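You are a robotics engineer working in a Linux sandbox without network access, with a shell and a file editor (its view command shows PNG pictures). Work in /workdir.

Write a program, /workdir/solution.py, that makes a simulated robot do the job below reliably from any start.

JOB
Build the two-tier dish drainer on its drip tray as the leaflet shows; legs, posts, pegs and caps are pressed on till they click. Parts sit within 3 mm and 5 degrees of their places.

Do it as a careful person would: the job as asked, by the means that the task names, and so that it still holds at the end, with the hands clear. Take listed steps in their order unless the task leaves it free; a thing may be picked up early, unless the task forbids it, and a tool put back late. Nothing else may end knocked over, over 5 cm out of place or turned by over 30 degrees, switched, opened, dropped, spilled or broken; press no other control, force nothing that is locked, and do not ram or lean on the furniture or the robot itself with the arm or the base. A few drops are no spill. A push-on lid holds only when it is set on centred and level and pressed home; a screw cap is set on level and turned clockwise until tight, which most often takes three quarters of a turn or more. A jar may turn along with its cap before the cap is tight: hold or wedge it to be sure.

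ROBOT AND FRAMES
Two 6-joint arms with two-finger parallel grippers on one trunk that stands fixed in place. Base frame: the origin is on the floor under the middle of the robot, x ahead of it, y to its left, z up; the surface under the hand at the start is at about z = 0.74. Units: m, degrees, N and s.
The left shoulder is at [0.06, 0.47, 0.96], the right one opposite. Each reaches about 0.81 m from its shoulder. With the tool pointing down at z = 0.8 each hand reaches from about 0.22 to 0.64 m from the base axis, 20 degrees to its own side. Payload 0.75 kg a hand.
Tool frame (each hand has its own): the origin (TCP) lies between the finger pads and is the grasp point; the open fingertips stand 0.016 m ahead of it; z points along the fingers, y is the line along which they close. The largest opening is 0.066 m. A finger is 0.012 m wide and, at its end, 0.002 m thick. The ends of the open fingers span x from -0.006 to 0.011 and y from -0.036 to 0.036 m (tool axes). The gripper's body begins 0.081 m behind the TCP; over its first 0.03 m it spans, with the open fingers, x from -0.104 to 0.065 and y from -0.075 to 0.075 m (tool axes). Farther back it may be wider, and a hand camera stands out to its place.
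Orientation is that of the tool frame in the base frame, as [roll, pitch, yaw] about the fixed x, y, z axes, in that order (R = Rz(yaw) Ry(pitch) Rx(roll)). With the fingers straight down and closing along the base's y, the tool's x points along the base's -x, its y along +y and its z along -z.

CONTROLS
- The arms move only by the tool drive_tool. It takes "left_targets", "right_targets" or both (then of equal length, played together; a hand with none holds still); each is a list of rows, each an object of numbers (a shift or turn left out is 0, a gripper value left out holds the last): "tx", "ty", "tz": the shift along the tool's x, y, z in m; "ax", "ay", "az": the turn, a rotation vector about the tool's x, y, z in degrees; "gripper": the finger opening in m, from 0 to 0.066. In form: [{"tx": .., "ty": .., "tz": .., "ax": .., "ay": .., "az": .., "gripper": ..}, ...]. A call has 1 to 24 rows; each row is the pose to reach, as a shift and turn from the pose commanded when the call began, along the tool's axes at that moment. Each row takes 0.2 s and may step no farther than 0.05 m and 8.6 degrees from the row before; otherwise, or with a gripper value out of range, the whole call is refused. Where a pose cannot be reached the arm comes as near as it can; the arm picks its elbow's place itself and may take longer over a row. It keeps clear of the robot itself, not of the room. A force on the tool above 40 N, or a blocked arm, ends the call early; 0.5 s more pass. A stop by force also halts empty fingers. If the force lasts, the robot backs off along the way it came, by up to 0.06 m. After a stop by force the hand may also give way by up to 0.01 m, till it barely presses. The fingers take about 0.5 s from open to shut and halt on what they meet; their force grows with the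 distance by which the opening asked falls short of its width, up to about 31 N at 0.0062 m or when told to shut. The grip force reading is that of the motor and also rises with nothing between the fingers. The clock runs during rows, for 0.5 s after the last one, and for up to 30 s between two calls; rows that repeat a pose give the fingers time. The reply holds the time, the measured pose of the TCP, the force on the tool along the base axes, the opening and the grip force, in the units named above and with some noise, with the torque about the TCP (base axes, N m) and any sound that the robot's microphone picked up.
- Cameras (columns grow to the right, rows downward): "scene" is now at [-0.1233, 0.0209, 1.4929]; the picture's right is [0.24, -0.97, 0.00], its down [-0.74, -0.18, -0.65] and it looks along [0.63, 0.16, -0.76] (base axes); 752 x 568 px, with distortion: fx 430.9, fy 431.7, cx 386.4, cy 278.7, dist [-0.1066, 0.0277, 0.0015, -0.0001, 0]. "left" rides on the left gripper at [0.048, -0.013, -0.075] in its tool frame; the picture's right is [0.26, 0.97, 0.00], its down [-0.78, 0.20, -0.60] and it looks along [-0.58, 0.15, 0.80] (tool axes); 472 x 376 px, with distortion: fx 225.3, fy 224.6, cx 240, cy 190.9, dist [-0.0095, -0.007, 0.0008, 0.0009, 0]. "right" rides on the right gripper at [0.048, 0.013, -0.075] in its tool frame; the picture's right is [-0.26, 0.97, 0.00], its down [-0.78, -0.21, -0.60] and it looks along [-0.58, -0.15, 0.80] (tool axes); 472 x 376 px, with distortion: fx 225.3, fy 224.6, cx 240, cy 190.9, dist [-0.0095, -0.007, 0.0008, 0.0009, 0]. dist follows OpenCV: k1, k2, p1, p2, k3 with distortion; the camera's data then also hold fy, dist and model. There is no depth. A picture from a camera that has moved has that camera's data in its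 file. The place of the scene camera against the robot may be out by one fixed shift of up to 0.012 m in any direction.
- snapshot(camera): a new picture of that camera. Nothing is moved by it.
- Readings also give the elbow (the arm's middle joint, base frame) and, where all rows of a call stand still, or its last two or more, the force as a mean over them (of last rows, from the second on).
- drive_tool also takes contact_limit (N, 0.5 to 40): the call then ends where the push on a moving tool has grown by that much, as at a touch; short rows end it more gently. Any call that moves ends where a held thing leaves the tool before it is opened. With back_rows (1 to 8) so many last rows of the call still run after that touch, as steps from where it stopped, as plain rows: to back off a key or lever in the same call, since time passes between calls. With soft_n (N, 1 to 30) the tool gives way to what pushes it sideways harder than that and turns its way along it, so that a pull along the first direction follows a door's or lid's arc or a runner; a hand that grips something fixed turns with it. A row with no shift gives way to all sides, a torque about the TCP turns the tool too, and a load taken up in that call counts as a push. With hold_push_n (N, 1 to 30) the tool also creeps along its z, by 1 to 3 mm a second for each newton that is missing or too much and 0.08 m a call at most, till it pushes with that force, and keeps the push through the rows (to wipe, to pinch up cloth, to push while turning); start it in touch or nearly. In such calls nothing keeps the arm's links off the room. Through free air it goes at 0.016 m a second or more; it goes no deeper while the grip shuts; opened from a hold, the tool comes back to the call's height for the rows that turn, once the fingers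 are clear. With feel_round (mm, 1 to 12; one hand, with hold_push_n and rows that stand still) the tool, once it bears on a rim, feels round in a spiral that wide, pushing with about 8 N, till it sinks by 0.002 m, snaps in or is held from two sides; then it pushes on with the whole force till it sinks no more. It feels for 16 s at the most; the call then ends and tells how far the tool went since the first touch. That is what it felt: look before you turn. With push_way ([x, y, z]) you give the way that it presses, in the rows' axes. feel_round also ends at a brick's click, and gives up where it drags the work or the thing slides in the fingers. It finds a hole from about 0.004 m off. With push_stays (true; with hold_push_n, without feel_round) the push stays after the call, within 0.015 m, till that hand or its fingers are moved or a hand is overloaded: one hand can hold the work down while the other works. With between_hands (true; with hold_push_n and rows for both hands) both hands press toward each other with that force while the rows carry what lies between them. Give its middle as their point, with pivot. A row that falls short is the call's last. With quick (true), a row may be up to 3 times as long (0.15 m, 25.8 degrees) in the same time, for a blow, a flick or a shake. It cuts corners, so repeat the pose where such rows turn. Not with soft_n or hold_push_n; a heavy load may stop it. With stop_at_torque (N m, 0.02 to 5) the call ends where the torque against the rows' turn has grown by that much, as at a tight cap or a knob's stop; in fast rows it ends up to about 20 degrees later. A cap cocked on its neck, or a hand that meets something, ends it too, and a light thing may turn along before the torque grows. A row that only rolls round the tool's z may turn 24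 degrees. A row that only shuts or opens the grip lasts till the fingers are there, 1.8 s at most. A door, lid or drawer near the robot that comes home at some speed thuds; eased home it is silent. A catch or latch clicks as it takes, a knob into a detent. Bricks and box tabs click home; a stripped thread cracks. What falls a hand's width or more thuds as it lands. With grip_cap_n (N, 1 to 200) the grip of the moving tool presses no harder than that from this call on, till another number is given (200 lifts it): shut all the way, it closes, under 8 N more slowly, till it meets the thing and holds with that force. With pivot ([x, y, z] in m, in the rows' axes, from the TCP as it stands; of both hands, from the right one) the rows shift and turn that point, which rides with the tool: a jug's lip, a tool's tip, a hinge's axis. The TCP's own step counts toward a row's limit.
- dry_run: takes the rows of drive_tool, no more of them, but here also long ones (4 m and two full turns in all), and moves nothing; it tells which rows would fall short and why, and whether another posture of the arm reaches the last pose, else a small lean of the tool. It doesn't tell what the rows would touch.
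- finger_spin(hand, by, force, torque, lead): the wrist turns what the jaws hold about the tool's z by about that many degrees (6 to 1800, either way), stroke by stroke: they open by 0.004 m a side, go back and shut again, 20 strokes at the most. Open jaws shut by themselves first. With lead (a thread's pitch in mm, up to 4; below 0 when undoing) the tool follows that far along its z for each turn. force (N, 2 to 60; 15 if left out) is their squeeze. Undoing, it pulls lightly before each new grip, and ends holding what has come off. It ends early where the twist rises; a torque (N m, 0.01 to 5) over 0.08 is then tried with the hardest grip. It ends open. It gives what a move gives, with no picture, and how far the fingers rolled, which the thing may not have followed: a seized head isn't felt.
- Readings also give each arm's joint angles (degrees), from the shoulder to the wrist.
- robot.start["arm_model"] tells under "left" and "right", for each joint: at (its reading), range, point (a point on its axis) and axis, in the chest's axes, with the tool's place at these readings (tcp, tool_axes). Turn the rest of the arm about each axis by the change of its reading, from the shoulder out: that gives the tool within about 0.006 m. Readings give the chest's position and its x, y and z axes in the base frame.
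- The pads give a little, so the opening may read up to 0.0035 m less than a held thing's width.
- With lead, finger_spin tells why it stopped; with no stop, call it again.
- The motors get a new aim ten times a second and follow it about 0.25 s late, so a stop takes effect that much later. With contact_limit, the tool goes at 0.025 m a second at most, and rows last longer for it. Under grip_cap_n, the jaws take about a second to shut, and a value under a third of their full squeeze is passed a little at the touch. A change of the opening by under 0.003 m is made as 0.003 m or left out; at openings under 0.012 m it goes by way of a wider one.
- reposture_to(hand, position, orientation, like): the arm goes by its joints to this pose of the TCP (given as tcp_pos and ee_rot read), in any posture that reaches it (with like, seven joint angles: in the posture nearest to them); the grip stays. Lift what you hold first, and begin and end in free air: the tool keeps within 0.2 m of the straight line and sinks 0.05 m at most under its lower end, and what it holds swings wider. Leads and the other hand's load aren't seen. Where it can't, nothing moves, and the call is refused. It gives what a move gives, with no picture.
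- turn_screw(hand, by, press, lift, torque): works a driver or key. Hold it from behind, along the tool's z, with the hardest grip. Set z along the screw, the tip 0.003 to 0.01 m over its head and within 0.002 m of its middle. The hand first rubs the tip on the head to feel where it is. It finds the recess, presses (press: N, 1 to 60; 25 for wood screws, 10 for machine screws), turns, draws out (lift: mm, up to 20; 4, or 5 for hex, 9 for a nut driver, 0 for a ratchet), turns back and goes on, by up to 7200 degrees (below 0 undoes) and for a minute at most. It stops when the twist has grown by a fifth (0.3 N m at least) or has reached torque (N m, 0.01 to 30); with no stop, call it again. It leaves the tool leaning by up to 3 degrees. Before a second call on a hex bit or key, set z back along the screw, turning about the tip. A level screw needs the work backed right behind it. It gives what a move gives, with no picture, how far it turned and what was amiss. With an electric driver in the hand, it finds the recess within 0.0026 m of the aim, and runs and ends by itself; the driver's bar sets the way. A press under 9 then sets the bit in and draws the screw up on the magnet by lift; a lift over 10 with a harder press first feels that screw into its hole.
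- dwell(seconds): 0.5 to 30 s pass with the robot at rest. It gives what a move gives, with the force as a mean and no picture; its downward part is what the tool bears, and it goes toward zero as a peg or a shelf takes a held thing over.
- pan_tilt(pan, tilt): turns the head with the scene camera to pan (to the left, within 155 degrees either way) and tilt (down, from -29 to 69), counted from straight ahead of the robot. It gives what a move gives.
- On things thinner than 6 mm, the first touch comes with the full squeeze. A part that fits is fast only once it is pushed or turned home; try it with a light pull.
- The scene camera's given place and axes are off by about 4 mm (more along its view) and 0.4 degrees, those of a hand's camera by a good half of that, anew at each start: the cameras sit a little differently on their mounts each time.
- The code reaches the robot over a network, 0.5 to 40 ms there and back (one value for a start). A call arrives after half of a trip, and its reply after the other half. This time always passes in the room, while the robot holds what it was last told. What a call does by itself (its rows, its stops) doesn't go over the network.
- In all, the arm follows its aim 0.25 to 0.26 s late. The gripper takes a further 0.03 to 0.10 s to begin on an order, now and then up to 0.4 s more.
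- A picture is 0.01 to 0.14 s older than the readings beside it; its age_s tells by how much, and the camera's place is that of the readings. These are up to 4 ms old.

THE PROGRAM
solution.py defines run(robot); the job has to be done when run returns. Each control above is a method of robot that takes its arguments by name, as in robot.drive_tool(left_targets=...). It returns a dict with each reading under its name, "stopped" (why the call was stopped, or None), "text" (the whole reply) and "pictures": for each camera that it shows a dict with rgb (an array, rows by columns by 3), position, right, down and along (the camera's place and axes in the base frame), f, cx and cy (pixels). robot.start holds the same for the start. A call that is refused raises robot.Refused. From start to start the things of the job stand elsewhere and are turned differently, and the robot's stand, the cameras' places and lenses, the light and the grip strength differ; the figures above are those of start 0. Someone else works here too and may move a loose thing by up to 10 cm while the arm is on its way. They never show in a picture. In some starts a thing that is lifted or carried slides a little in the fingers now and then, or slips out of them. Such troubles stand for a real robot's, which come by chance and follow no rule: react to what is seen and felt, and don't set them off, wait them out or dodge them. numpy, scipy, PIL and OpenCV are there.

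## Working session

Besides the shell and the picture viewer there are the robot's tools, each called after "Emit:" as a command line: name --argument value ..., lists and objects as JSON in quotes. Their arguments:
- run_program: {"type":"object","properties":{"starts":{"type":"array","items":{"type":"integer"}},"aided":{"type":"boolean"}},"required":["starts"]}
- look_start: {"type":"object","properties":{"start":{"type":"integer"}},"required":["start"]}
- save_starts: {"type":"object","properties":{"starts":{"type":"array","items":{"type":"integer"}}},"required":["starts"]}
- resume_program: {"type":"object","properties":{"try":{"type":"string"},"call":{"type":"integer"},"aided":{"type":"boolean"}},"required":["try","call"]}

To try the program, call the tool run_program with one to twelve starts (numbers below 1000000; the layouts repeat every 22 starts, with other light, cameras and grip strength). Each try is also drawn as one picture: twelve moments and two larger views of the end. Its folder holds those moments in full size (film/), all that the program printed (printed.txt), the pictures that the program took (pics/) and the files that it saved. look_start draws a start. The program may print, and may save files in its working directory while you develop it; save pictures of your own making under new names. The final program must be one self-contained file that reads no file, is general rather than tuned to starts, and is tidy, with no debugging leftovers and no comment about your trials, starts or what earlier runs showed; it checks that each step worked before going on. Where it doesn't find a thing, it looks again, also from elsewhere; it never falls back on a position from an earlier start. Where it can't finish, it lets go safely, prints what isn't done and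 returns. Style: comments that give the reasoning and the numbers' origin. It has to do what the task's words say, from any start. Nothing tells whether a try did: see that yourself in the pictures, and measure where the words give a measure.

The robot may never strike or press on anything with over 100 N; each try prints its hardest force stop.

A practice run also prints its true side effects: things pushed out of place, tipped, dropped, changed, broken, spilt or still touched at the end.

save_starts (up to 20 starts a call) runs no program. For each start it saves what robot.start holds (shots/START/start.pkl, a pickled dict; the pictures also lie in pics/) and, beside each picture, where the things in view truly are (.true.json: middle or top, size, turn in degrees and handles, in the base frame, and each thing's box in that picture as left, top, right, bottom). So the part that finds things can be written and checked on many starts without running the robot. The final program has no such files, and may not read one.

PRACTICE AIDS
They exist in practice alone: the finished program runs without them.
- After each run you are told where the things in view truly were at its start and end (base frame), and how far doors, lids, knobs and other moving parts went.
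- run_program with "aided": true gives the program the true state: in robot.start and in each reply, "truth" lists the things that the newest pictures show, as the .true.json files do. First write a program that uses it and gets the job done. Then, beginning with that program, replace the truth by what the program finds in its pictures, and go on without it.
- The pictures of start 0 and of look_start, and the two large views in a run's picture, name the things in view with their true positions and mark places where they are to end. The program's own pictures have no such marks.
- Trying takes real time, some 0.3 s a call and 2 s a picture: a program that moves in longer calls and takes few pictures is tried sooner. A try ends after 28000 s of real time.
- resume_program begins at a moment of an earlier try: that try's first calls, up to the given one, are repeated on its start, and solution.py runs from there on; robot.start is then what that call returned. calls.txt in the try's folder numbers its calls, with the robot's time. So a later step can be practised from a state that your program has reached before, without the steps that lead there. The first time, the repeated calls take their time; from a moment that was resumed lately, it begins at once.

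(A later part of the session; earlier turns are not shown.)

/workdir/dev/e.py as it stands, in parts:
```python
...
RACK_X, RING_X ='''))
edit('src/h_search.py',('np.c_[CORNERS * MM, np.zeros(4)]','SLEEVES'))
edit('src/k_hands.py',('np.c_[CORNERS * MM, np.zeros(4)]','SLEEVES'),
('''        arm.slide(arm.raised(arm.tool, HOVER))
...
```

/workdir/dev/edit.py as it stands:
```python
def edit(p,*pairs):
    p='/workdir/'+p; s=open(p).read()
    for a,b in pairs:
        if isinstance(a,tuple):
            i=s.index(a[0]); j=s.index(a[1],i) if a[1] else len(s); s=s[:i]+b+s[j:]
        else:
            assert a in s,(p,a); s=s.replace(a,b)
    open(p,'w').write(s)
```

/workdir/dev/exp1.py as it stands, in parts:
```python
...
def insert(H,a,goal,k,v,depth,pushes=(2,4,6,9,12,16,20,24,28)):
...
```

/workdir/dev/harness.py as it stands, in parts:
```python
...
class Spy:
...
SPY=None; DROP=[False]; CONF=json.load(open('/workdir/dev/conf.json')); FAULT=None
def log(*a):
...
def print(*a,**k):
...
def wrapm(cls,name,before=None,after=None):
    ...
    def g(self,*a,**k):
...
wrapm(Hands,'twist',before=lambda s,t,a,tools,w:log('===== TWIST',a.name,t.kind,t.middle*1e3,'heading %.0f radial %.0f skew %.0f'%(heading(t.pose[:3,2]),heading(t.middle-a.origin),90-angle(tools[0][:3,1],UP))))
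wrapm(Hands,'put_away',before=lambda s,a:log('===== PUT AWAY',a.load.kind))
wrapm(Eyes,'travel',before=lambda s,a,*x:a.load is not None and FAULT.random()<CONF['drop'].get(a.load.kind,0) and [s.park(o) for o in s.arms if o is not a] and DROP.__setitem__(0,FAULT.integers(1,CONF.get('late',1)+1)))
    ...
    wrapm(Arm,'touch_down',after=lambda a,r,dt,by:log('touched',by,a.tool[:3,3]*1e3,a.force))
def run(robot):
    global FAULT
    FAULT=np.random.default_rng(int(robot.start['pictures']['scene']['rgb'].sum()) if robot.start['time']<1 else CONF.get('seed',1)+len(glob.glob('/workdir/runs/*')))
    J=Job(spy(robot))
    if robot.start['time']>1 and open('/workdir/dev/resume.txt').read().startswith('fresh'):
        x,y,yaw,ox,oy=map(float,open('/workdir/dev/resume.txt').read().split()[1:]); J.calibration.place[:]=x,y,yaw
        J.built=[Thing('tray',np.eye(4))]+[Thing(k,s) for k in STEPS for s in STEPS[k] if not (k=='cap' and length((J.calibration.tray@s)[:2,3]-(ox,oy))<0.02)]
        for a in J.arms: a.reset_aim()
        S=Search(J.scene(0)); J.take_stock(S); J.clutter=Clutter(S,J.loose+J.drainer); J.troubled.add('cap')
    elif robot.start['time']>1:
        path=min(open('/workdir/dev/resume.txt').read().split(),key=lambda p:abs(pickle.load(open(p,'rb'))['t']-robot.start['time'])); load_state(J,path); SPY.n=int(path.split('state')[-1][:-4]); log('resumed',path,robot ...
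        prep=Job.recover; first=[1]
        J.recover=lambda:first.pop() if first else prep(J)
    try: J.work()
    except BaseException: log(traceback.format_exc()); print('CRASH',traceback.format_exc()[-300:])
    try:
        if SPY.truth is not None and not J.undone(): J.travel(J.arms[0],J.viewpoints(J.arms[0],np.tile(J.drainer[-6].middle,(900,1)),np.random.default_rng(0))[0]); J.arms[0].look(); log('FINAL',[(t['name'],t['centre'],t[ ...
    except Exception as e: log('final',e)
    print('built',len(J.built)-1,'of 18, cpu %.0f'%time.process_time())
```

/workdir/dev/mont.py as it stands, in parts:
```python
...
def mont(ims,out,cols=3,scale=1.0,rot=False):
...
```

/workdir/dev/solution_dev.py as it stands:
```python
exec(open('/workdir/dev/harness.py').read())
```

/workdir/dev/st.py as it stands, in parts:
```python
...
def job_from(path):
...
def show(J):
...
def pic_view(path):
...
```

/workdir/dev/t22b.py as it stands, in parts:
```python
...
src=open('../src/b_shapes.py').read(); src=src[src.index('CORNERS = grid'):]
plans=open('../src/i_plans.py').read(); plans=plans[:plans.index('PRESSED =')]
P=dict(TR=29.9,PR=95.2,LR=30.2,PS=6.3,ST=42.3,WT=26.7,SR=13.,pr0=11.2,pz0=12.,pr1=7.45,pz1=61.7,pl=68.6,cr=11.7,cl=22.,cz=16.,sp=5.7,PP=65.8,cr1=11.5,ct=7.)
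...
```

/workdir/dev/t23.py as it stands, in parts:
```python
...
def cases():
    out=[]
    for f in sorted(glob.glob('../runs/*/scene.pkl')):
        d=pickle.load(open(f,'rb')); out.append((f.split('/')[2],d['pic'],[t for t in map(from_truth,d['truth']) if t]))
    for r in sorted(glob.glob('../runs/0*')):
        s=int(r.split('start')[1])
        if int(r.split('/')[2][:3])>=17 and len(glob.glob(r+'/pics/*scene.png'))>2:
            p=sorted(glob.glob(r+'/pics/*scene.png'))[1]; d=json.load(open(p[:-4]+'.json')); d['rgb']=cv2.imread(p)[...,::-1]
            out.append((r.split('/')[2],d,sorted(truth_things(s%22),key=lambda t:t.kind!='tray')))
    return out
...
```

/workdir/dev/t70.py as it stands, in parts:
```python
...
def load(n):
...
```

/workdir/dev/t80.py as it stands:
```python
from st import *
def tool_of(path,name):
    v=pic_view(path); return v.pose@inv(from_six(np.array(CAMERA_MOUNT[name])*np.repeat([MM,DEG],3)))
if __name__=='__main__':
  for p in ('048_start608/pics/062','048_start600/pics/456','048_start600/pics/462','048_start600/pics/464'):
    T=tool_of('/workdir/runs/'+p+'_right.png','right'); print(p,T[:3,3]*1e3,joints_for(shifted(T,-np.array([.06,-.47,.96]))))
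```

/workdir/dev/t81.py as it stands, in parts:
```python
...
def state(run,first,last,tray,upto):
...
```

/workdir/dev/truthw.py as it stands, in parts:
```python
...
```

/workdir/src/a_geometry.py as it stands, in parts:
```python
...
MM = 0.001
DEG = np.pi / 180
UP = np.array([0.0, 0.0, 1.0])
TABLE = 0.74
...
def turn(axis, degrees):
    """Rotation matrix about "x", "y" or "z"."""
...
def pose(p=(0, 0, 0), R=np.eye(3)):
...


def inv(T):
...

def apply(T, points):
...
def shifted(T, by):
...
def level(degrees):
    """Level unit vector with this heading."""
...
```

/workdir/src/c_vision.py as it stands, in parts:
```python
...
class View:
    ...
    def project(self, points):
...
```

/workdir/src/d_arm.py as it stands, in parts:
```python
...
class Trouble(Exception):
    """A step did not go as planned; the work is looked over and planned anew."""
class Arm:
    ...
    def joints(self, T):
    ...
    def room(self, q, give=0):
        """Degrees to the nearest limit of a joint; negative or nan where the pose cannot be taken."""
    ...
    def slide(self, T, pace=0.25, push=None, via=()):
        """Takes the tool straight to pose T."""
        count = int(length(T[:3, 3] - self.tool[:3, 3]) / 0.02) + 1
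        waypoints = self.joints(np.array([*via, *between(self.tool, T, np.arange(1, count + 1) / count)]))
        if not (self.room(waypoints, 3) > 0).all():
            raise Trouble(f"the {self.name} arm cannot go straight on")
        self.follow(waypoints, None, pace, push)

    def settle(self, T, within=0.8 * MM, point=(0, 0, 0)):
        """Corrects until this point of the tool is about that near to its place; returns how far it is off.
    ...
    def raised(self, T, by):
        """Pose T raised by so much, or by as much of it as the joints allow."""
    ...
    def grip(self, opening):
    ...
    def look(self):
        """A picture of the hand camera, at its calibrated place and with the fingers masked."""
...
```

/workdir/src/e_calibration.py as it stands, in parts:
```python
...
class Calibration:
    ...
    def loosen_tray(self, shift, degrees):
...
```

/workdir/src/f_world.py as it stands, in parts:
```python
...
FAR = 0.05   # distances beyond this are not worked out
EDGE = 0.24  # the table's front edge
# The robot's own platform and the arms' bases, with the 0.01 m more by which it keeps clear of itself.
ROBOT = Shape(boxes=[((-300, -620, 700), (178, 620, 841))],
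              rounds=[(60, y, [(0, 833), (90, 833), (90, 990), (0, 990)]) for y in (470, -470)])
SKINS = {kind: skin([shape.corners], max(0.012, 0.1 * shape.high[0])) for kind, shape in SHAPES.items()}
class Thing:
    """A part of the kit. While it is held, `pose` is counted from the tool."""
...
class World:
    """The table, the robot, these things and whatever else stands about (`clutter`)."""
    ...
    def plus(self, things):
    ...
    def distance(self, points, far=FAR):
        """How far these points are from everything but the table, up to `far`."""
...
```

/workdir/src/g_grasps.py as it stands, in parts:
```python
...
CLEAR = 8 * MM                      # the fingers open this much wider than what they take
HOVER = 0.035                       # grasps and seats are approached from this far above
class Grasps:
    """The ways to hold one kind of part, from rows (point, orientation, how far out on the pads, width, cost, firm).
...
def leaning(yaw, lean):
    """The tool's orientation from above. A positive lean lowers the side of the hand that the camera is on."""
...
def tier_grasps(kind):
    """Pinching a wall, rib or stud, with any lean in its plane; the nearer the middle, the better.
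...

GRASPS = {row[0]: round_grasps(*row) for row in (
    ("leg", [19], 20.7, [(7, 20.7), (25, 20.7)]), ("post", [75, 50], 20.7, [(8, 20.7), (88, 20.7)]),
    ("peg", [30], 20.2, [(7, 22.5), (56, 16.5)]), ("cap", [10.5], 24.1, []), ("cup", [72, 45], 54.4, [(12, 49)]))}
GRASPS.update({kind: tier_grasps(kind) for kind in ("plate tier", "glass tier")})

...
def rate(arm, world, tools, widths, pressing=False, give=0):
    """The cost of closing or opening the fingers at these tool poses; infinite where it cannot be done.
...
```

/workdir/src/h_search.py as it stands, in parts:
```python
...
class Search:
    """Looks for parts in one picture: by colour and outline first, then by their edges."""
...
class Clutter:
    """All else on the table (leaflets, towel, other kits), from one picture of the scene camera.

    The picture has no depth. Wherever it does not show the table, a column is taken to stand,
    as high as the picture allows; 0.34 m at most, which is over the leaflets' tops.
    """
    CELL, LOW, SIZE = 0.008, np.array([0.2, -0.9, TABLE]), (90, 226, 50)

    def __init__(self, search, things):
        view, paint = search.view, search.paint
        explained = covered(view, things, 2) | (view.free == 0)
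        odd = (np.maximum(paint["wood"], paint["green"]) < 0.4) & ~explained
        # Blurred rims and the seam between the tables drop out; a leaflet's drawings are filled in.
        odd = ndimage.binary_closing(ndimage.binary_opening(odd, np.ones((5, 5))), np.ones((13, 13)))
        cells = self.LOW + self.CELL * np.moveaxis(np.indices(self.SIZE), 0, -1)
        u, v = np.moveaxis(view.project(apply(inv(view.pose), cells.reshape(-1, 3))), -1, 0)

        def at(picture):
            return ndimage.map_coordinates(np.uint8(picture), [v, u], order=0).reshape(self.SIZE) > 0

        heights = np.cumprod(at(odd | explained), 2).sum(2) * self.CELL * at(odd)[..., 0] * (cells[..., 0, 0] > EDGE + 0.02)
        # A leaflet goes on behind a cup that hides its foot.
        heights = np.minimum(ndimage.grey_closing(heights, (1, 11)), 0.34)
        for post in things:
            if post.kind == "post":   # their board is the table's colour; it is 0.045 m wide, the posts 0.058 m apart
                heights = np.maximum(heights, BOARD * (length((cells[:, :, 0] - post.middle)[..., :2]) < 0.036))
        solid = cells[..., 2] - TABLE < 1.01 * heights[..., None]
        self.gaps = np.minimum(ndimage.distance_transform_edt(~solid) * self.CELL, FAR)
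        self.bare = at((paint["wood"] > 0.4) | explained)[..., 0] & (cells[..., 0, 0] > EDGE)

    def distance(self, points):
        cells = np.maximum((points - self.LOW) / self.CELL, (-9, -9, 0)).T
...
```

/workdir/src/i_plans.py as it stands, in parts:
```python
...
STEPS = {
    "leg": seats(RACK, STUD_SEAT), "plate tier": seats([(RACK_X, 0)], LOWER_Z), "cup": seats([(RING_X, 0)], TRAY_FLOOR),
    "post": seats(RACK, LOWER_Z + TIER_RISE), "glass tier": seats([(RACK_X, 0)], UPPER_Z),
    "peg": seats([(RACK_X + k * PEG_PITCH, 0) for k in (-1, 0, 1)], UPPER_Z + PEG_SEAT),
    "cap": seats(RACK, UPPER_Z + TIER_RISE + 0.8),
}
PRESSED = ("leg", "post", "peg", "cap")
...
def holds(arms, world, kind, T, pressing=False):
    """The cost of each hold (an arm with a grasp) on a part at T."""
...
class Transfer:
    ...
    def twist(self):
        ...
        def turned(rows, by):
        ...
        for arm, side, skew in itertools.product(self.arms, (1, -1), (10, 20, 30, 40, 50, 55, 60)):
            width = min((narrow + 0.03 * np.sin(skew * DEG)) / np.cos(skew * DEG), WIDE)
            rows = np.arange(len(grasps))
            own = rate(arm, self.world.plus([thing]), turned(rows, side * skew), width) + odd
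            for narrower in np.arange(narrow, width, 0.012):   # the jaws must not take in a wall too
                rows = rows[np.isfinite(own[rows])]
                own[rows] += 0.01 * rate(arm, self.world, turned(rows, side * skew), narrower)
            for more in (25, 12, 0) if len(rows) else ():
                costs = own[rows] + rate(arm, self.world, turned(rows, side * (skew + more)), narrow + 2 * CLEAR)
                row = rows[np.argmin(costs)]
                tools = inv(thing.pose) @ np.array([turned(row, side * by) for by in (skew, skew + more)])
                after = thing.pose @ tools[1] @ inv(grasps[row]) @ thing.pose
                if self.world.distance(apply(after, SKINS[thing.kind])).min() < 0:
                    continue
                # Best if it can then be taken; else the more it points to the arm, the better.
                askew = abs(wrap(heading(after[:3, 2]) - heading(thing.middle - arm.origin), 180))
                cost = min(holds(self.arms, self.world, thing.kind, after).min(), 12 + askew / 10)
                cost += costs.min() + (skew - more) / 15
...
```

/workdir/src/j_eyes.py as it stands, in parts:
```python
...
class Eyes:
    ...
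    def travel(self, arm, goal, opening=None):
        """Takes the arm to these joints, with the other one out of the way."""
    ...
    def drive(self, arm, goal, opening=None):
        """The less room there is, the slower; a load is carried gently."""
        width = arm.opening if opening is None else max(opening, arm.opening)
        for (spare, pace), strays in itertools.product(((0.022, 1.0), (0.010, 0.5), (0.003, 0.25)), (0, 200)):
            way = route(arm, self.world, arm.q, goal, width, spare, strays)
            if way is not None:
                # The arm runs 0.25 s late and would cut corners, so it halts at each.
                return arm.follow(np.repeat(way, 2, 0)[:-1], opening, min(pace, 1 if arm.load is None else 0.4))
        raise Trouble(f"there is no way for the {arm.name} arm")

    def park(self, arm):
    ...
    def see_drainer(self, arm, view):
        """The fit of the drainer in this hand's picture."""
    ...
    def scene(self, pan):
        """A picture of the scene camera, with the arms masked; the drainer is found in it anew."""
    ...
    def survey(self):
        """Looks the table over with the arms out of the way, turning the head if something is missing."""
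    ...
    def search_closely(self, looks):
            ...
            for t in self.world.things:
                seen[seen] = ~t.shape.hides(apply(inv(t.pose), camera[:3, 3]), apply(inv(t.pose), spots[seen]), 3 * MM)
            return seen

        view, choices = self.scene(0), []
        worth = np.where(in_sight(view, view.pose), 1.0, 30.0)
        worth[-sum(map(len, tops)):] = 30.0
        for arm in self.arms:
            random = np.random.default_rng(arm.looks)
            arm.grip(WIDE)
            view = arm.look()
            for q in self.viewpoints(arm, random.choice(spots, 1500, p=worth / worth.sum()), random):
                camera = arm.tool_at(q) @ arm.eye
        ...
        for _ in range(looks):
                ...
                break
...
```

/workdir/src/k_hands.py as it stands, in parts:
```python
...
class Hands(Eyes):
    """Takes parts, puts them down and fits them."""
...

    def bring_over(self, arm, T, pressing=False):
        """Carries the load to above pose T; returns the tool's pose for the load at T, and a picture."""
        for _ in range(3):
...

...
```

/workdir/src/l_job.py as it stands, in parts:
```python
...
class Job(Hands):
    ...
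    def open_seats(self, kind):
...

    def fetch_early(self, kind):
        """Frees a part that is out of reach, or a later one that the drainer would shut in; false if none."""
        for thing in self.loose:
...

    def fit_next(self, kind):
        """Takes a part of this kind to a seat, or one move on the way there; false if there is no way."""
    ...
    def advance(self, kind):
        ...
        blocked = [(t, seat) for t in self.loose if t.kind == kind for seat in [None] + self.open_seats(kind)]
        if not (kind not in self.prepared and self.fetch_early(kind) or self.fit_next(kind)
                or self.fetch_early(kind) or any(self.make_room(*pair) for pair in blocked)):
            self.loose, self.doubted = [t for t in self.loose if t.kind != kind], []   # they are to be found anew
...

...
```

View /tmp/m.png

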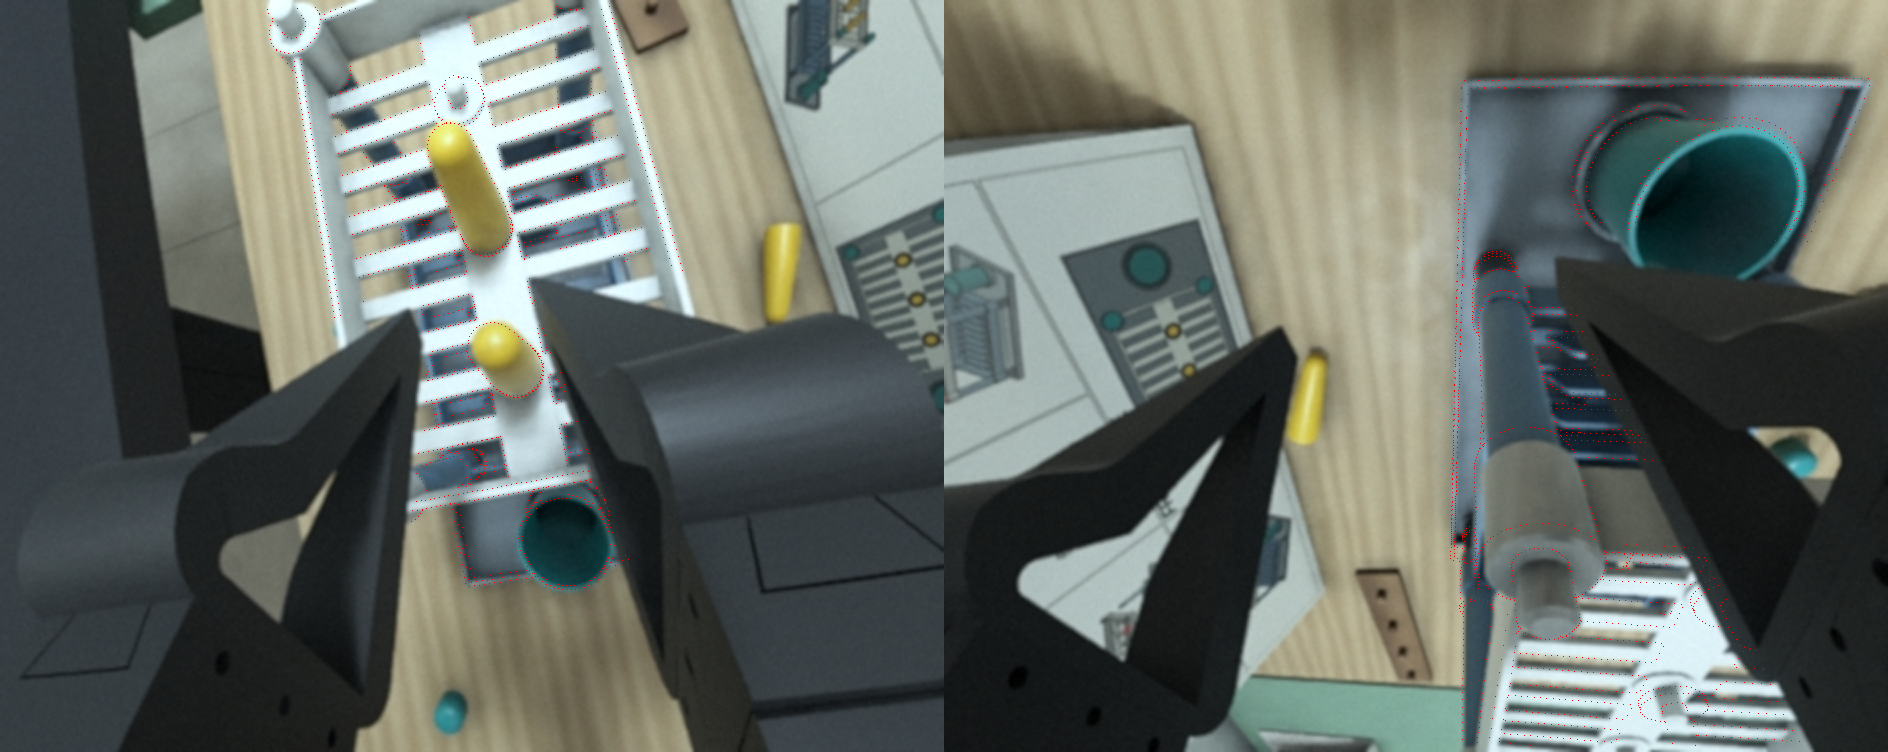

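```bash
cd /workdir/dev && cat > t83.py <<'EOF'
from t81 import *
import os
out=[]
for run in sorted(glob.glob('/workdir/runs/048_*')):
    f=[p for p in sorted(glob.glob(run+'/pics/*scene.png')) if abs(json.load(open(p[:-4]+'.json'))['along'][1])<0.02][0]
    v=pic_view(f); S=Search(v); odd=(np.maximum(S.paint['wood'],S.paint['green'])<0.4)
    im=v.rgb[...,::-1][60:250,200:580].copy(); im=cv2.resize(im,None,fx=2,fy=2,interpolation=cv2.INTER_CUBIC); cv2.putText(im,f[-25:],(3,14),0,.5,(0,0,255),1)
    for x in range(0,760,100): cv2.putText(im,str(x),(x,375),0,.35,(255,0,0),1)
    out.append(im); print(f)
mont(out[:6],'/tmp/m.png',2)
EOF
python t83.py
```

```text
/workdir/runs/048_start600/pics/008_scene.png
/workdir/runs/048_start601/pics/000_scene.png
/workdir/runs/048_start602/pics/000_scene.png
/workdir/runs/048_start603/pics/008_scene.png
/workdir/runs/048_start604/pics/008_scene.png
/workdir/runs/048_start605/pics/007_scene.png
/workdir/runs/048_start606/pics/008_scene.png
/workdir/runs/048_start607/pics/000_scene.png
/workdir/runs/048_start608/pics/007_scene.png
/workdir/runs/048_start609/pics/009_scene.png
```

View /tmp/m.png

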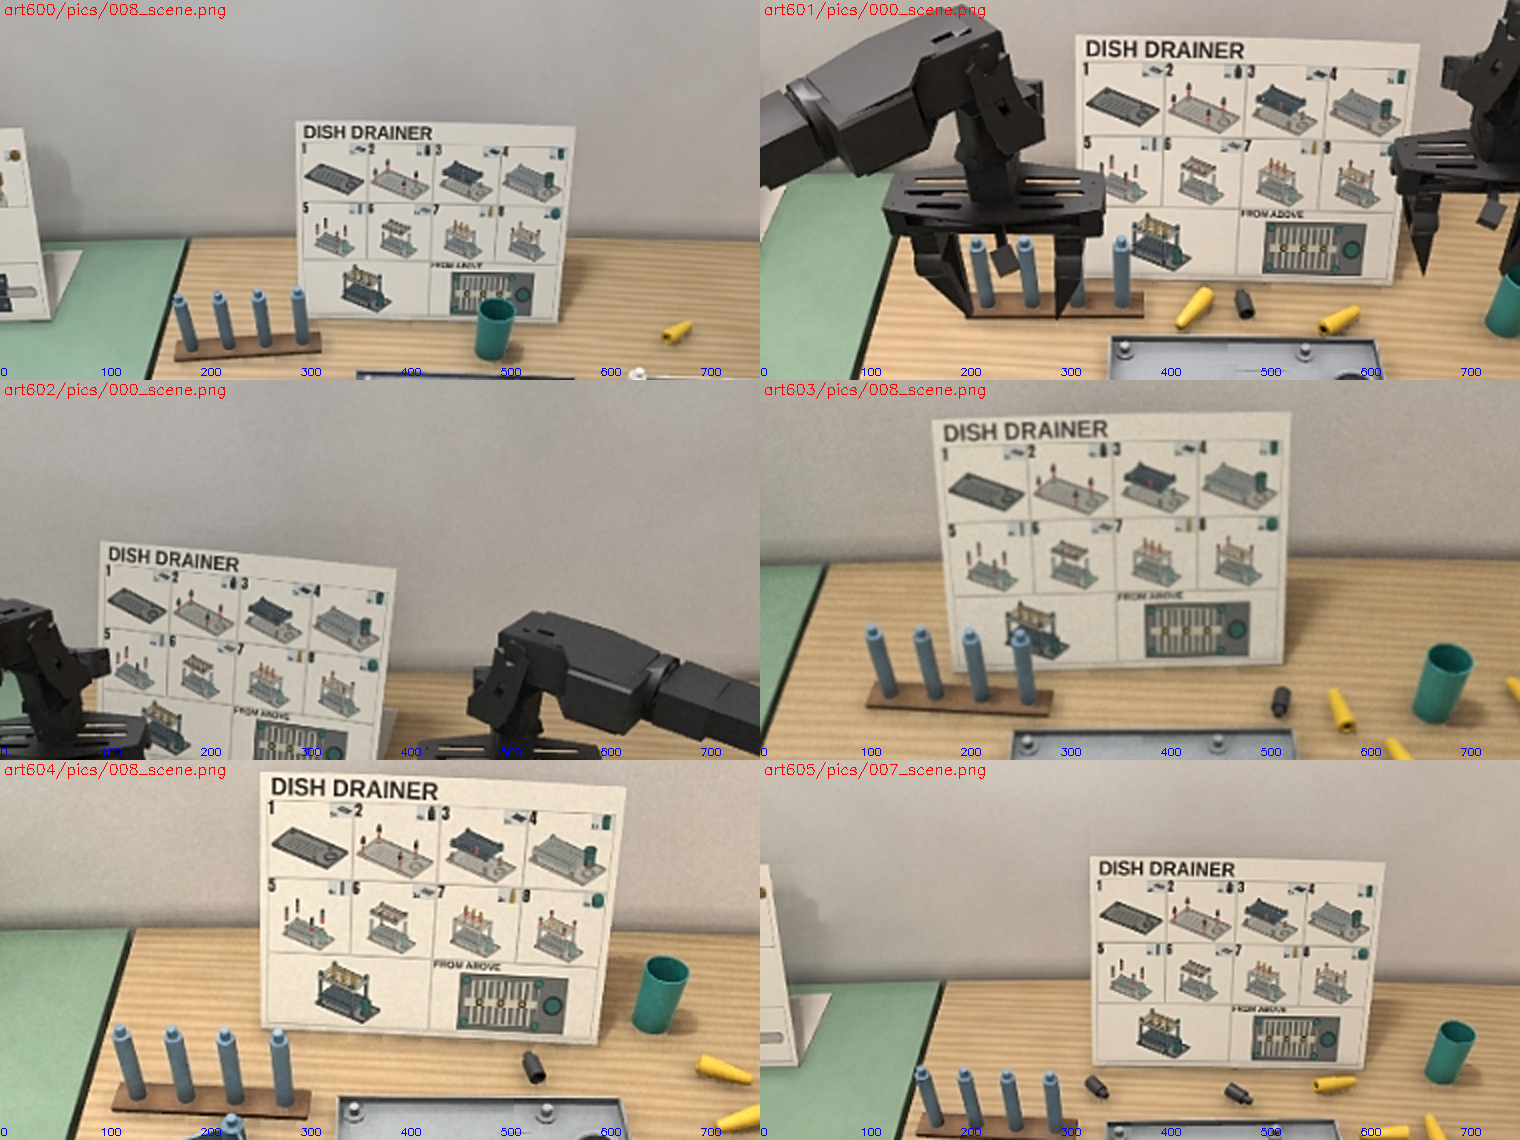

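```bash
cd /workdir/dev && cat > t84.py <<'EOF'
from t81 import *
from scipy.optimize import least_squares
for f,c in (('600/pics/008',[(296,121),(575,126),(305,317),(558,322)]),('603/pics/008',[(172,40),(531,32),(193,290),(523,283)]),('604/pics/008',[(260,10),(626,27),(263,269),(599,284)]),('605/pics/007',[(330,95),(625,103),(333,304),(603,308)])):
    v=pic_view('/workdir/runs/048_start%s_scene.png'%f); uv=np.array(c)/2+(200,60)-.25
    def P(p): return apply(pose((p[0],p[1],TABLE),turn('z',p[2])@turn('y',p[3])),np.array([(0,p[4]/2,p[5]),(0,-p[4]/2,p[5]),(0,p[4]/2,0),(0,-p[4]/2,0)]))
    r=least_squares(lambda p:(v.project(apply(inv(v.pose),P(p)))-uv).ravel(),[.7,-.1,0,15,.4,.3]); print(r.x.round(3),np.abs(r.fun).max())
EOF
python t84.py
```

```text
[ 0.71 -0.1  -0.76 29.18  0.42  0.3 ] 0.9108442140951638
[ 0.71  0.02  2.09 30.64  0.43  0.3 ] 0.3184423196967714
[ 0.72 -0.07 -3.69 30.53  0.43  0.31] 0.8056497820336119
[ 0.73 -0.15 -0.88 29.94  0.43  0.31] 0.3745936214718313
```

```bash
cd /workdir && python - <<'EOF'
import sys; sys.path.insert(0,'dev')
from edit import edit
edit('src/h_search.py',
('''    The picture has no depth. Wherever it does not show the table, a column is taken to stand,
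    as high as the picture allows; 0.34 m at most, which is over the leaflets' tops.
''','''    The picture has no depth. Wherever it does not show the table, a column is taken to stand,
    as high as the picture allows; 0.34 m at most, which is over the leaflets' tops. Only leaflets
    are over 0.2 m tall, and their corners show that they lean back by 30 degrees.
'''),
('''        solid = cells[..., 2] - TABLE < 1.01 * heights[..., None]
''','''        solid = cells[..., 2] - TABLE < 1.01 * heights[..., None]
        for layer in range(7, self.SIZE[2]):   # the lowest 0.04 m stay upright, for what lies before a leaflet
            back = int((layer - 5) * np.tan(30 * DEG))
            solid[back:, :, layer] &= (heights[back:] < 0.2) | (heights[:-back] > 0)
'''))
edit('src/d_arm.py',
('''        if not (self.room(waypoints, 3) > 0).all():
''','''        # Past a roll's end the same pose comes up again a whole turn away.
        if not (self.room(waypoints, 3) > 0).all() or np.abs(np.diff([self.q, *waypoints], axis=0)).max() > 120:
'''))
edit('src/i_plans.py',
('''                costs = own[rows] + rate(arm, self.world, turned(rows, side * (skew + more)), narrow + 2 * CLEAR)
''','''                begin, end = (turned(rows, side * by) for by in (skew, skew + more))
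                rolled = np.abs(arm.joints(end) - arm.joints(begin)).max(1)
                costs = np.where(rolled < 60, own[rows] + rate(arm, self.world, end, narrow + 2 * CLEAR), np.inf)
'''))
EOF
cd dev && python t82.py 2>&1 | head -9; cat > t85.py <<'EOF'
from t81 import *
J=job_from('/workdir/runs/047_start526/state119.pkl'); J.calibration.values[:]=0
def worst(T): return [max(holds(J.arms,None,k,T@s,k in PRESSED).min() for s in STEPS[k]) for k in STEPS]
seen=set()
for f in sorted(glob.glob('/workdir/shots/*/pics/000_scene.true.json')):
    s=int(f.split('/')[3])%22
    t=[t for t in json.load(open(f))['things'] if t['name']=='drip tray']
    if s in seen or not t: continue
    seen.add(s); t0=time.time(); print(s,t[0]['centre'][:2],t[0]['yaw'],np.round(worst(pose((*t[0]['centre'][:2],TABLE),turn('z',t[0]['yaw']))),1),'%.1f'%(time.time()-t0))
for x in (.39,.42,.54,.55,.56,.57,.58,.59): print(x,np.round(worst(pose((x,-.134,TABLE),turn('z',-88))),1))
EOF
python t85.py
```

```text
tray [  0.49  -0.14 -92.42]
0.6140236971032585
peg [ 667. -130.  749.] [-0.4 -0.9 -0.1]
[6.29 8.34  inf  inf  inf]
twist 0.025801426981345996 [ 22.01  61.94  46.37  30.29  45.35 126.37] [ 22.01  66.07  45.38  31.97  42.67 124.04] [ 22.01  66.07  45.38  31.97  42.67 124.04] [0.   0.   0.04]
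slack [12.37] [False, True, True, True, True, True]
0.3907646543460936
peg [ 664. -139.  749.] [-0.3 -0.9 -0.1]
[inf inf inf inf inf]
0 [0.491, 0.179] -91.0 [0.5 0.4 0.4 0.4 0.4 0.4 0.4] 0.2
1 [0.507, -0.033] -92.0 [0.5 0.4 0.4 0.4 0.4 0.4 0.4] 0.3
10 [0.502, -0.125] -90.0 [0.7 0.4 0.4 0.5 0.4 0.4 0.4] 0.2
11 [0.492, -0.12] -89.0 [0.6 0.4 0.4 0.5 0.4 0.4 0.4] 0.2
2 [0.458, 0.064] -92.0 [0.6 0.4 0.4 0.4 0.4 0.4 0.4] 0.2
3 [0.49, -0.03] -90.0 [0.5 0.4 0.4 0.4 0.4 0.4 0.4] 0.3
4 [0.491, 0.034] -91.0 [0.6 0.4 0.4 0.4 0.4 0.4 0.4] 0.3
5 [0.491, -0.033] -94.0 [0.5 0.4 0.4 0.4 0.4 0.4 0.4] 0.3
6 [0.484, -0.135] -93.0 [0.7 0.4 0.4 0.5 0.4 0.4 0.4] 0.3
7 [0.49, -0.13] -90.0 [0.6 0.4 0.4 0.5 0.4 0.4 0.4] 0.3
8 [0.513, 0.077] -91.0 [0.8 0.4 0.4 0.5 0.4 0.4 0.5] 0.3
9 [0.49, -0.03] -90.0 [0.5 0.4 0.4 0.4 0.4 0.4 0.4] 0.3
12 [0.54, -0.13] -90.0 [1.  0.4 0.4 0.5 0.4 0.4 0.5] 0.2
13 [0.49, -0.08] -90.0 [0.5 0.4 0.4 0.4 0.4 0.4 0.4] 0.3
14 [0.521, -0.097] -94.0 [0.7 0.4 0.4 0.5 0.4 0.4 0.4] 0.2
15 [0.49, -0.03] -90.0 [0.5 0.4 0.4 0.4 0.4 0.4 0.4] 0.3
16 [0.537, -0.12] -91.0 [0.9 0.4 0.4 0.5 0.4 0.4 0.5] 0.3
17 [0.493, 0.08] -90.0 [0.7 0.4 0.4 0.5 0.4 0.4 0.4] 0.3
18 [0.5, -0.114] -91.0 [0.6 0.4 0.4 0.5 0.4 0.4 0.4] 0.3
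19 [0.473, -0.116] -91.0 [0.6 0.4 0.4 0.4 0.4 0.4 0.4] 0.3
20 [0.49, 0.02] -90.0 [0.6 0.4 0.4 0.4 0.4 0.4 0.4] 0.3
21 [0.49, -0.03] -90.0 [0.5 0.4 0.4 0.4 0.4 0.4 0.4] 0.3
0.39 [0.5 0.4 0.4 0.4 0.4 0.4 0.4]
0.42 [0.5 0.4 0.4 0.4 0.4 0.4 0.4]
0.54 [0.9 0.4 0.4 0.5 0.4 0.4 0.5]
0.55 [1.1 0.4 0.4 0.5 0.4 0.4 0.5]
0.56 [1.4 0.4 0.4 0.6 0.4 0.4 0.5]
0.57 [2.5 0.4 0.4 0.6 0.4 0.4 0.5]
0.58 [inf 0.4 0.4 0.6 0.4 0.4 0.5]
0.59 [inf 0.4 0.4 0.7 0.4 0.4 0.6]
```

```bash
cd /workdir && python - <<'EOF'
import sys; sys.path.insert(0,'dev')
from edit import edit
edit('src/g_grasps.py',
('''GRASPS = {row[0]''','''def tray_grasps():
    """Pinching the low wall by its top, with the jaws opened wide; the nearer the middle, the less it turns."""
    holds = [((x, 84.6, 16), 0) for x in (-130, -40, 0, 40, 130)] + [((163.8, 0, 16), 90)]
    return Grasps("tray", [(point, leaning(yaw + flip, lean), 0, 11, abs(point[0]) / 60 + (lean / 30) ** 2, True)
                           for point, yaw in holds for flip in (0, 180) for lean in (-20, 0, 20)], np.array([0, 180]))


GRASPS = {row[0]'''),
('''GRASPS.update({kind: tier_grasps(kind) for kind in ("plate tier", "glass tier")})''',
'''GRASPS.update({kind: tier_grasps(kind) for kind in ("plate tier", "glass tier")}, tray=tray_grasps())'''))
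edit('src/f_world.py',
('''    random = np.random.default_rng(arm.looks)
    scatter = random.normal(size=(strays, 6)) * random.uniform(2, 14, (strays, 1)) * (1, 0.7, 1, 2, 1.3, 2.5)
    nodes = np.vstack([nodes, random.choice(''','''    scatter = RANDOM.normal(size=(strays, 6)) * RANDOM.uniform(2, 14, (strays, 1)) * (1, 0.7, 1, 2, 1.3, 2.5)
    nodes = np.vstack([nodes, RANDOM.choice('''),
('''EDGE = 0.24  # the table's front edge
''','''EDGE = 0.24  # the table's front edge
RANDOM = np.random.default_rng(0)
'''))
edit('src/j_eyes.py',
('''        raise Trouble(f"there is no way for the {arm.name} arm")
''','''        if opening is None or opening > arm.opening - 5 * MM:
            raise Trouble(f"there is no way for the {arm.name} arm")
        arm.grip(opening)   # with its fingers closer the hand may get through
        return self.drive(arm, goal)
'''))
edit('src/k_hands.py',
('''    def bring_over(self, arm, T, pressing=False):
''','''    def slide_tray(self, arm, grasp, shift):
        """Pinches the tray's wall at this pose in its frame, and slides the tray over the table."""
        cal, opening = self.calibration, GRASPS["tray"].widths[0] + CLEAR
        self.travel(arm, arm.joints(shifted(cal.tray @ grasp, HOVER * UP)), opening)
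        view = arm.look()
        fit = self.see_drainer(arm, view)
        if not fit.good:
            raise Trouble("the tray is not where it was")
        tool = view.pose @ fit.pose @ grasp
        arm.settle(shifted(tool, 0.015 * UP), 1.4 * MM)
        arm.slide(tool, pace=0.15)
        arm.settle(tool, 2 * MM)
        arm.grip(0)
        begun = arm.tool
        arm.slide(shifted(tool, shift), pace=0.08)
        cal.place[:2] += (arm.tool - begun)[:2, 3]
        cal.loosen_tray(4 * MM, 2)
        arm.grip(opening)
        arm.slide(arm.raised(arm.tool, HOVER))
        self.survey()

    def bring_over(self, arm, T, pressing=False):
'''))
edit('src/l_job.py',
('''    def fetch_early(self, kind):
''','''    def fetch_tray(self, kind):
        """Slides a tray that has been pushed away till the hands reach these seats again; false if it does not."""
        tray, world, grasps = self.calibration.tray, World(self.loose, self.clutter), GRASPS["tray"]
        poses = grasps.poses.reshape(-1, 4, 4)

        def stretch(T):   # about 0.5 well within reach; from 2 on it is a matter of millimetres
            return max(holds(self.arms, None, kind, T @ seat, kind in PRESSED).min() for seat in self.open_seats(kind))

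        def gap(T):
            return world.distance(apply(T, SKINS["tray"])).min()

        ways = level(np.array([180, 160, 200, 135, 225, 90, 270]))
        for by, way in itertools.product(np.arange(0.03, 0.11, 0.01), ways) if stretch(tray) > 2 else ():
            path = shifted(tray, np.linspace(0, by, 4)[:, None] * way)
            if stretch(path[-1]) > 1.1 or min(map(gap, path)) < min(gap(tray) - 1 * MM, 5 * MM):
                continue
            worlds = [world.plus(Thing(part.kind, T @ part.pose) for part in self.built) for T in path]
            costs = np.repeat(grasps.costs, 2) + [
                np.max([rate(arm, there, T @ poses, grasps.widths[0]) for there, T in zip(worlds, path)], 0)
                for arm in self.arms]
            if np.isfinite(costs.min()):
                side, k = np.unravel_index(np.argmin(costs), costs.shape)
                self.slide_tray(self.arms[side], poses[k], by * way)
                return True
        return False

    def fetch_early(self, kind):
'''),
('''        if not (kind not in self.prepared and self.fetch_early(kind) or self.fit_next(kind)
''','''        if not (self.fetch_tray(kind) or kind not in self.prepared and self.fetch_early(kind) or self.fit_next(kind)
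'''))
edit('dev/harness.py',
('''wrapm(Hands,'put_away',''','''wrapm(Hands,'slide_tray',before=lambda s,a,g,sh:log('===== TRAY',a.name,g[:3,3]*1e3,sh*1e3,s.calibration.place*(1e3,1e3,1)),after=lambda s,r,dt,*a:log(' tray now',s.calibration.place*(1e3,1e3,1),[t['centre'] for t in SPY.truth or [] if t['name']=='drip tray']))
wrapm(Hands,'put_away','''))
EOF
cd dev; cat > t86.py <<'EOF'
from t81 import *
print(GRASPS['tray'].poses.shape)
J=state('048_start606','131',0,0,0); show(J)
Hands.slide_tray=lambda s,a,g,sh:print('SLIDE',a.name,g[:3,3]*1e3,g[:3,2],sh,a.joints(s.calibration.tray@g),a.joints(shifted(s.calibration.tray@g,sh)))
t=time.time(); print(J.fetch_tray('leg'),time.time()-t)
EOF
python t86.py
```

```text
(29, 2, 4, 4)
tray [  0.6   -0.13 -87.15]
plate tier [507. 194. 761.] [-0.  0.  1.]
glass tier [ 513. -591.  761.] [-0.  0.  1.]
cup [ 661. -360.  782.] [ 0. -0.  1.]
post [666. 177. 801.] [-0.  0.  1.]
post [658. 118. 802.] [-0.  0.  1.]
post [680. 294. 801.] [-0.  0.  1.]
post [673. 235. 801.] [-0. -0.  1.]
peg [ 712. -143.  749.] [ 0.   1.  -0.1]
peg [ 426. -319.  750.] [-0.1 -1.  -0.1]
cap [ 323. -142.  750.] [-0.  0.  1.]
cap [ 355. -412.  750.] [-0. -0.  1.]
cap [ 355. -288.  750.] [-0.  0.  1.]
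cap [404.  15. 750.] [-0. -0.  1.]
leg [387. 160. 750.] [0.9 0.5 0. ]
leg [343.  36. 750.] [ 1.  -0.3 -0. ]
leg [416. -83. 750.] [ 0.6  0.8 -0. ]
leg [ 549. -172.  756.] [-0.5 -0.9 -0. ]
SLIDE right [  4.7 -84.6  26. ] [ 0.  0. -1.] [-0.04  0.01  0.  ] [ 35.67  56.15  55.69   0.    68.17 122.81] [ 39.18  51.29  65.47   0.    63.24 126.32]
True 0.29318881034851074
```

```bash
cd /workdir && echo '{"drop":{},"stop":4}' > dev/conf.json; cp dev/solution_dev.py solution.py
```

```text
(no output)
```

Emit:
run_program --starts '[606,608]' --aided true

```text
start 606: the program ran to its end; ended at 539 s after 278 calls; force stops 0; side effects: none; picture: runs/049_start606/film.png
truly, at the start (base frame, m): drip tray middle [0.54, -0.13, 0.751], turned -90.0 degrees; cutlery cup middle [0.648, -0.356, 0.783], turned -133.0 degrees; plate tier middle [0.502, 0.193, 0.761], turned -90.0 degrees; glass tier middle [0.501, -0.583, 0.761], turned -46.0 degrees; short leg middle [0.338, 0.037, 0.75], turned 163.0 degrees; long post middle [0.671, 0.289, 0.801], turned -97.0 degrees; corner cap middle [0.346, -0.283, 0.751], turned 113.0 degrees; short leg middle [0.409, -0.082, 0.75], turned -124.0 degrees; long post middle [0.664, 0.231, 0.801], turned -97.0 degrees; corner cap middle [0.397, 0.015, 0.751], turned 114.0 degrees; short leg middle [0.382, 0.159, 0.75], turned -148.0 degrees; long post middle [0.657, 0.174, 0.801], turned -97.0 degrees; corner cap middle [0.316, -0.139, 0.751], turned -125.0 degrees; short leg middle [0.379, -0.192, 0.75], turned -102.0 degrees; long post middle [0.65, 0.116, 0.801], turned -97.0 degrees; corner cap middle [0.346, -0.405, 0.751], turned -12.0 degrees
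truly, at the end (base frame, m): drip tray middle [0.537, -0.128, 0.751], turned -90.0 degrees; cutlery cup middle [0.648, -0.356, 0.783], turned -133.0 degrees; plate tier middle [0.502, 0.193, 0.761], turned -90.0 degrees; glass tier middle [0.501, -0.583, 0.761], turned -46.0 degrees; short leg middle [0.472, 0.017, 0.771], turned 170.0 degrees; long post middle [0.671, 0.289, 0.801], turned -97.0 degrees; corner cap middle [0.346, -0.283, 0.751], turned 113.0 degrees; short leg middle [0.602, -0.203, 0.771], turned -130.0 degrees; long post middle [0.664, 0.231, 0.801], turned -97.0 degrees; corner cap middle [0.397, 0.015, 0.751], turned 114.0 degrees; short leg middle [0.602, 0.017, 0.771], turned 86.0 degrees; long post middle [0.657, 0.174, 0.801], turned -97.0 degrees; corner cap middle [0.316, -0.139, 0.751], turned -125.0 degrees; short leg middle [0.472, -0.203, 0.771], turned 139.0 degrees; long post middle [0.65, 0.116, 0.801], turned -97.0 degrees; corner cap middle [0.346, -0.405, 0.751], turned -12.0 degrees
305 Looking the work over: the leg slipped out of the left hand
399 Looking the work over: the right hand has no room
539 built 4 of 18, cpu 62

start 608: the program ran to its end; ended at 341 s after 172 calls; force stops 0; side effects: none; picture: runs/049_start608/film.png
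truly, at the start (base frame, m): drip tray middle [0.521, -0.097, 0.751], turned -94.0 degrees; cutlery cup middle [0.583, -0.621, 0.783], turned -32.0 degrees; plate tier middle [0.442, 0.23, 0.761], turned -94.0 degrees; glass tier middle [0.359, -0.44, 0.761], turned 133.0 degrees; short leg middle [0.334, -0.024, 0.75], turned 40.0 degrees; long post middle [0.62, 0.32, 0.801], turned -96.0 degrees; corner cap middle [0.307, 0.134, 0.751], turned -147.0 degrees; short leg middle [0.302, -0.189, 0.75], turned -98.0 degrees; long post middle [0.614, 0.262, 0.801], turned -96.0 degrees; corner cap middle [0.658, -0.25, 0.751], turned 117.0 degrees; short leg middle [0.32, 0.043, 0.75], turned 60.0 degrees; long post middle [0.608, 0.205, 0.801], turned -96.0 degrees; corner cap middle [0.387, -0.189, 0.751], turned 117.0 degrees; short leg middle [0.297, -0.088, 0.75], turned 107.0 degrees; long post middle [0.602, 0.147, 0.801], turned -96.0 degrees; corner cap middle [0.36, -0.128, 0.751], turned 39.0 degrees
truly, at the end (base frame, m): drip tray middle [0.518, -0.098, 0.751], turned -94.0 degrees; cutlery cup middle [0.583, -0.621, 0.783], turned -32.0 degrees; plate tier middle [0.442, 0.23, 0.761], turned -94.0 degrees; glass tier middle [0.359, -0.44, 0.761], turned 133.0 degrees; short leg middle [0.463, 0.051, 0.771], turned -106.0 degrees; long post middle [0.62, 0.32, 0.801], turned -96.0 degrees; corner cap middle [0.307, 0.134, 0.751], turned -147.0 degrees; short leg middle [0.449, -0.169, 0.771], turned 160.0 degrees; long post middle [0.614, 0.262, 0.801], turned -96.0 degrees; corner cap middle [0.658, -0.25, 0.751], turned 117.0 degrees; short leg middle [0.593, 0.042, 0.771], turned 165.0 degrees; long post middle [0.608, 0.205, 0.801], turned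 -96.0 degrees; corner cap middle [0.387, -0.189, 0.751], turned 117.0 degrees; short leg middle [0.578, -0.178, 0.771], turned 166.0 degrees; long post middle [0.602, 0.147, 0.801], turned -96.0 degrees; corner cap middle [0.36, -0.128, 0.751], turned 39.0 degrees
341 built 4 of 18, cpu 53
```

```bash
cd /workdir; for r in 606 608; do echo == $r; grep -E "=====|PRINT|tray now|Traceback" runs/049_start$r/log.txt | cut -c1-200; done
```

```text
== 606
 52  126.5 ===== TWIST right peg [ 700.4 -139.7  749.5] heading 91 radial 27 skew 40
 70  160.6 ===== MOVE peg [ 730.8 -145.7  749.7] axis [ 0.9  0.5 -0.1] right lean 135 at [0, 0, 7] tip to [530, -366, 752][-0.0, -1.0, -0.1] 
 88  196.9 ===== MOVE leg [410.9 -80.4 750.4] axis [ 0.5  0.8 -0. ] right lean 78 at [0, 0, 19] to [398, -111, 750][-0.9, 0.5, 0.0] > right lean -38 at [0, 0, 19] to seat [75. 65. 10.]
104  228.2 ===== MOVE leg [ 378.  -101.8  750.3] axis [-0.9  0.5  0. ] right lean -38 at [0, 0, 19] to seat [75. 65. 10.]
140  283.0 ===== MOVE leg [383.7 160.7 750.3] axis [0.9 0.5 0. ] left lean 58 at [0, 0, 19] to seat [-145.   65.   10.]
151  305.2 PRINT Looking the work over: the leg slipped out of the left hand
157  313.2 ===== MOVE leg [367.7 165.2 750.3] axis [0.9 0.5 0. ] left lean 58 at [0, 0, 19] to seat [-145.   65.   10.]
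184  355.0 ===== MOVE leg [ 381.2 -191.2  750.3] axis [ 0.2  1.  -0. ] right lean -52 at [0, 0, 19] to seat [ 75. -65.  10.]
200  399.3 PRINT Looking the work over: the right hand has no room
205  416.1 ===== PUT AWAY leg
214  431.3 ===== MOVE leg [ 630.2 -450.6  750.3] axis [-0.5 -0.9  0. ] right lean 48 at [0, 0, 19] to seat [ 75. -65.  10.]
241  471.9 ===== MOVE leg [340.4  38.  750.3] axis [ 1.  -0.3 -0. ] left lean 66 at [0, 0, 19] to seat [-145.  -65.   10.]
278  539.3 PRINT built 4 of 18, cpu 62
== 608
 45  119.6 ===== TWIST right peg [ 720.4 -301.6  749.7] heading 137 radial 14 skew 40
 56  153.9 ===== MOVE leg [317.6  40.7 750.4] axis [-0.5 -0.9  0. ] left lean 52 at [0, 0, 19] to seat [-145.   65.   10.]
 85  201.2 ===== MOVE leg [295.1 -89.6 750.4] axis [ 0.3 -1.  -0. ] right lean 52 at [0, 0, 19] to seat [75. 65. 10.]
114  249.7 ===== MOVE leg [332.6 -25.7 750.4] axis [-0.8 -0.7  0. ] right lean -38 at [0, 0, 19] to seat [-145.  -65.   10.]
144  294.0 ===== MOVE leg [ 299.4 -191.8  750.4] axis [ 0.2  1.  -0. ] right lean 48 at [0, 0, 19] to seat [ 75. -65.  10.]
172  341.0 PRINT built 4 of 18, cpu 53
```

```bash
cd /workdir && python - <<'EOF'
import sys; sys.path.insert(0,'dev')
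from edit import edit
edit('dev/harness.py',
('''def run(robot):
''','''if CONF.get('shove'):
    _once=[1]
    def _shove(s,k):
        if _once and _once.pop():
            P=GRASPS['tray'].poses.reshape(-1,4,4); a=s.arms[1]; sh=np.array([CONF['shove'],0,0])
            c=np.repeat(GRASPS['tray'].costs,2)+rate(a,s.world,s.calibration.tray@P,0.011)+rate(a,None,shifted(s.calibration.tray@P,sh),0.011)
            s.slide_tray(a,P[np.argmin(c)],sh); s.prepared.add('leg')
    wrapm(Job,'advance',before=_shove)
def run(robot):
'''))
EOF
echo '{"drop":{},"stop":1,"shove":0.05}' > dev/conf.json
```

```text
(no output)
```

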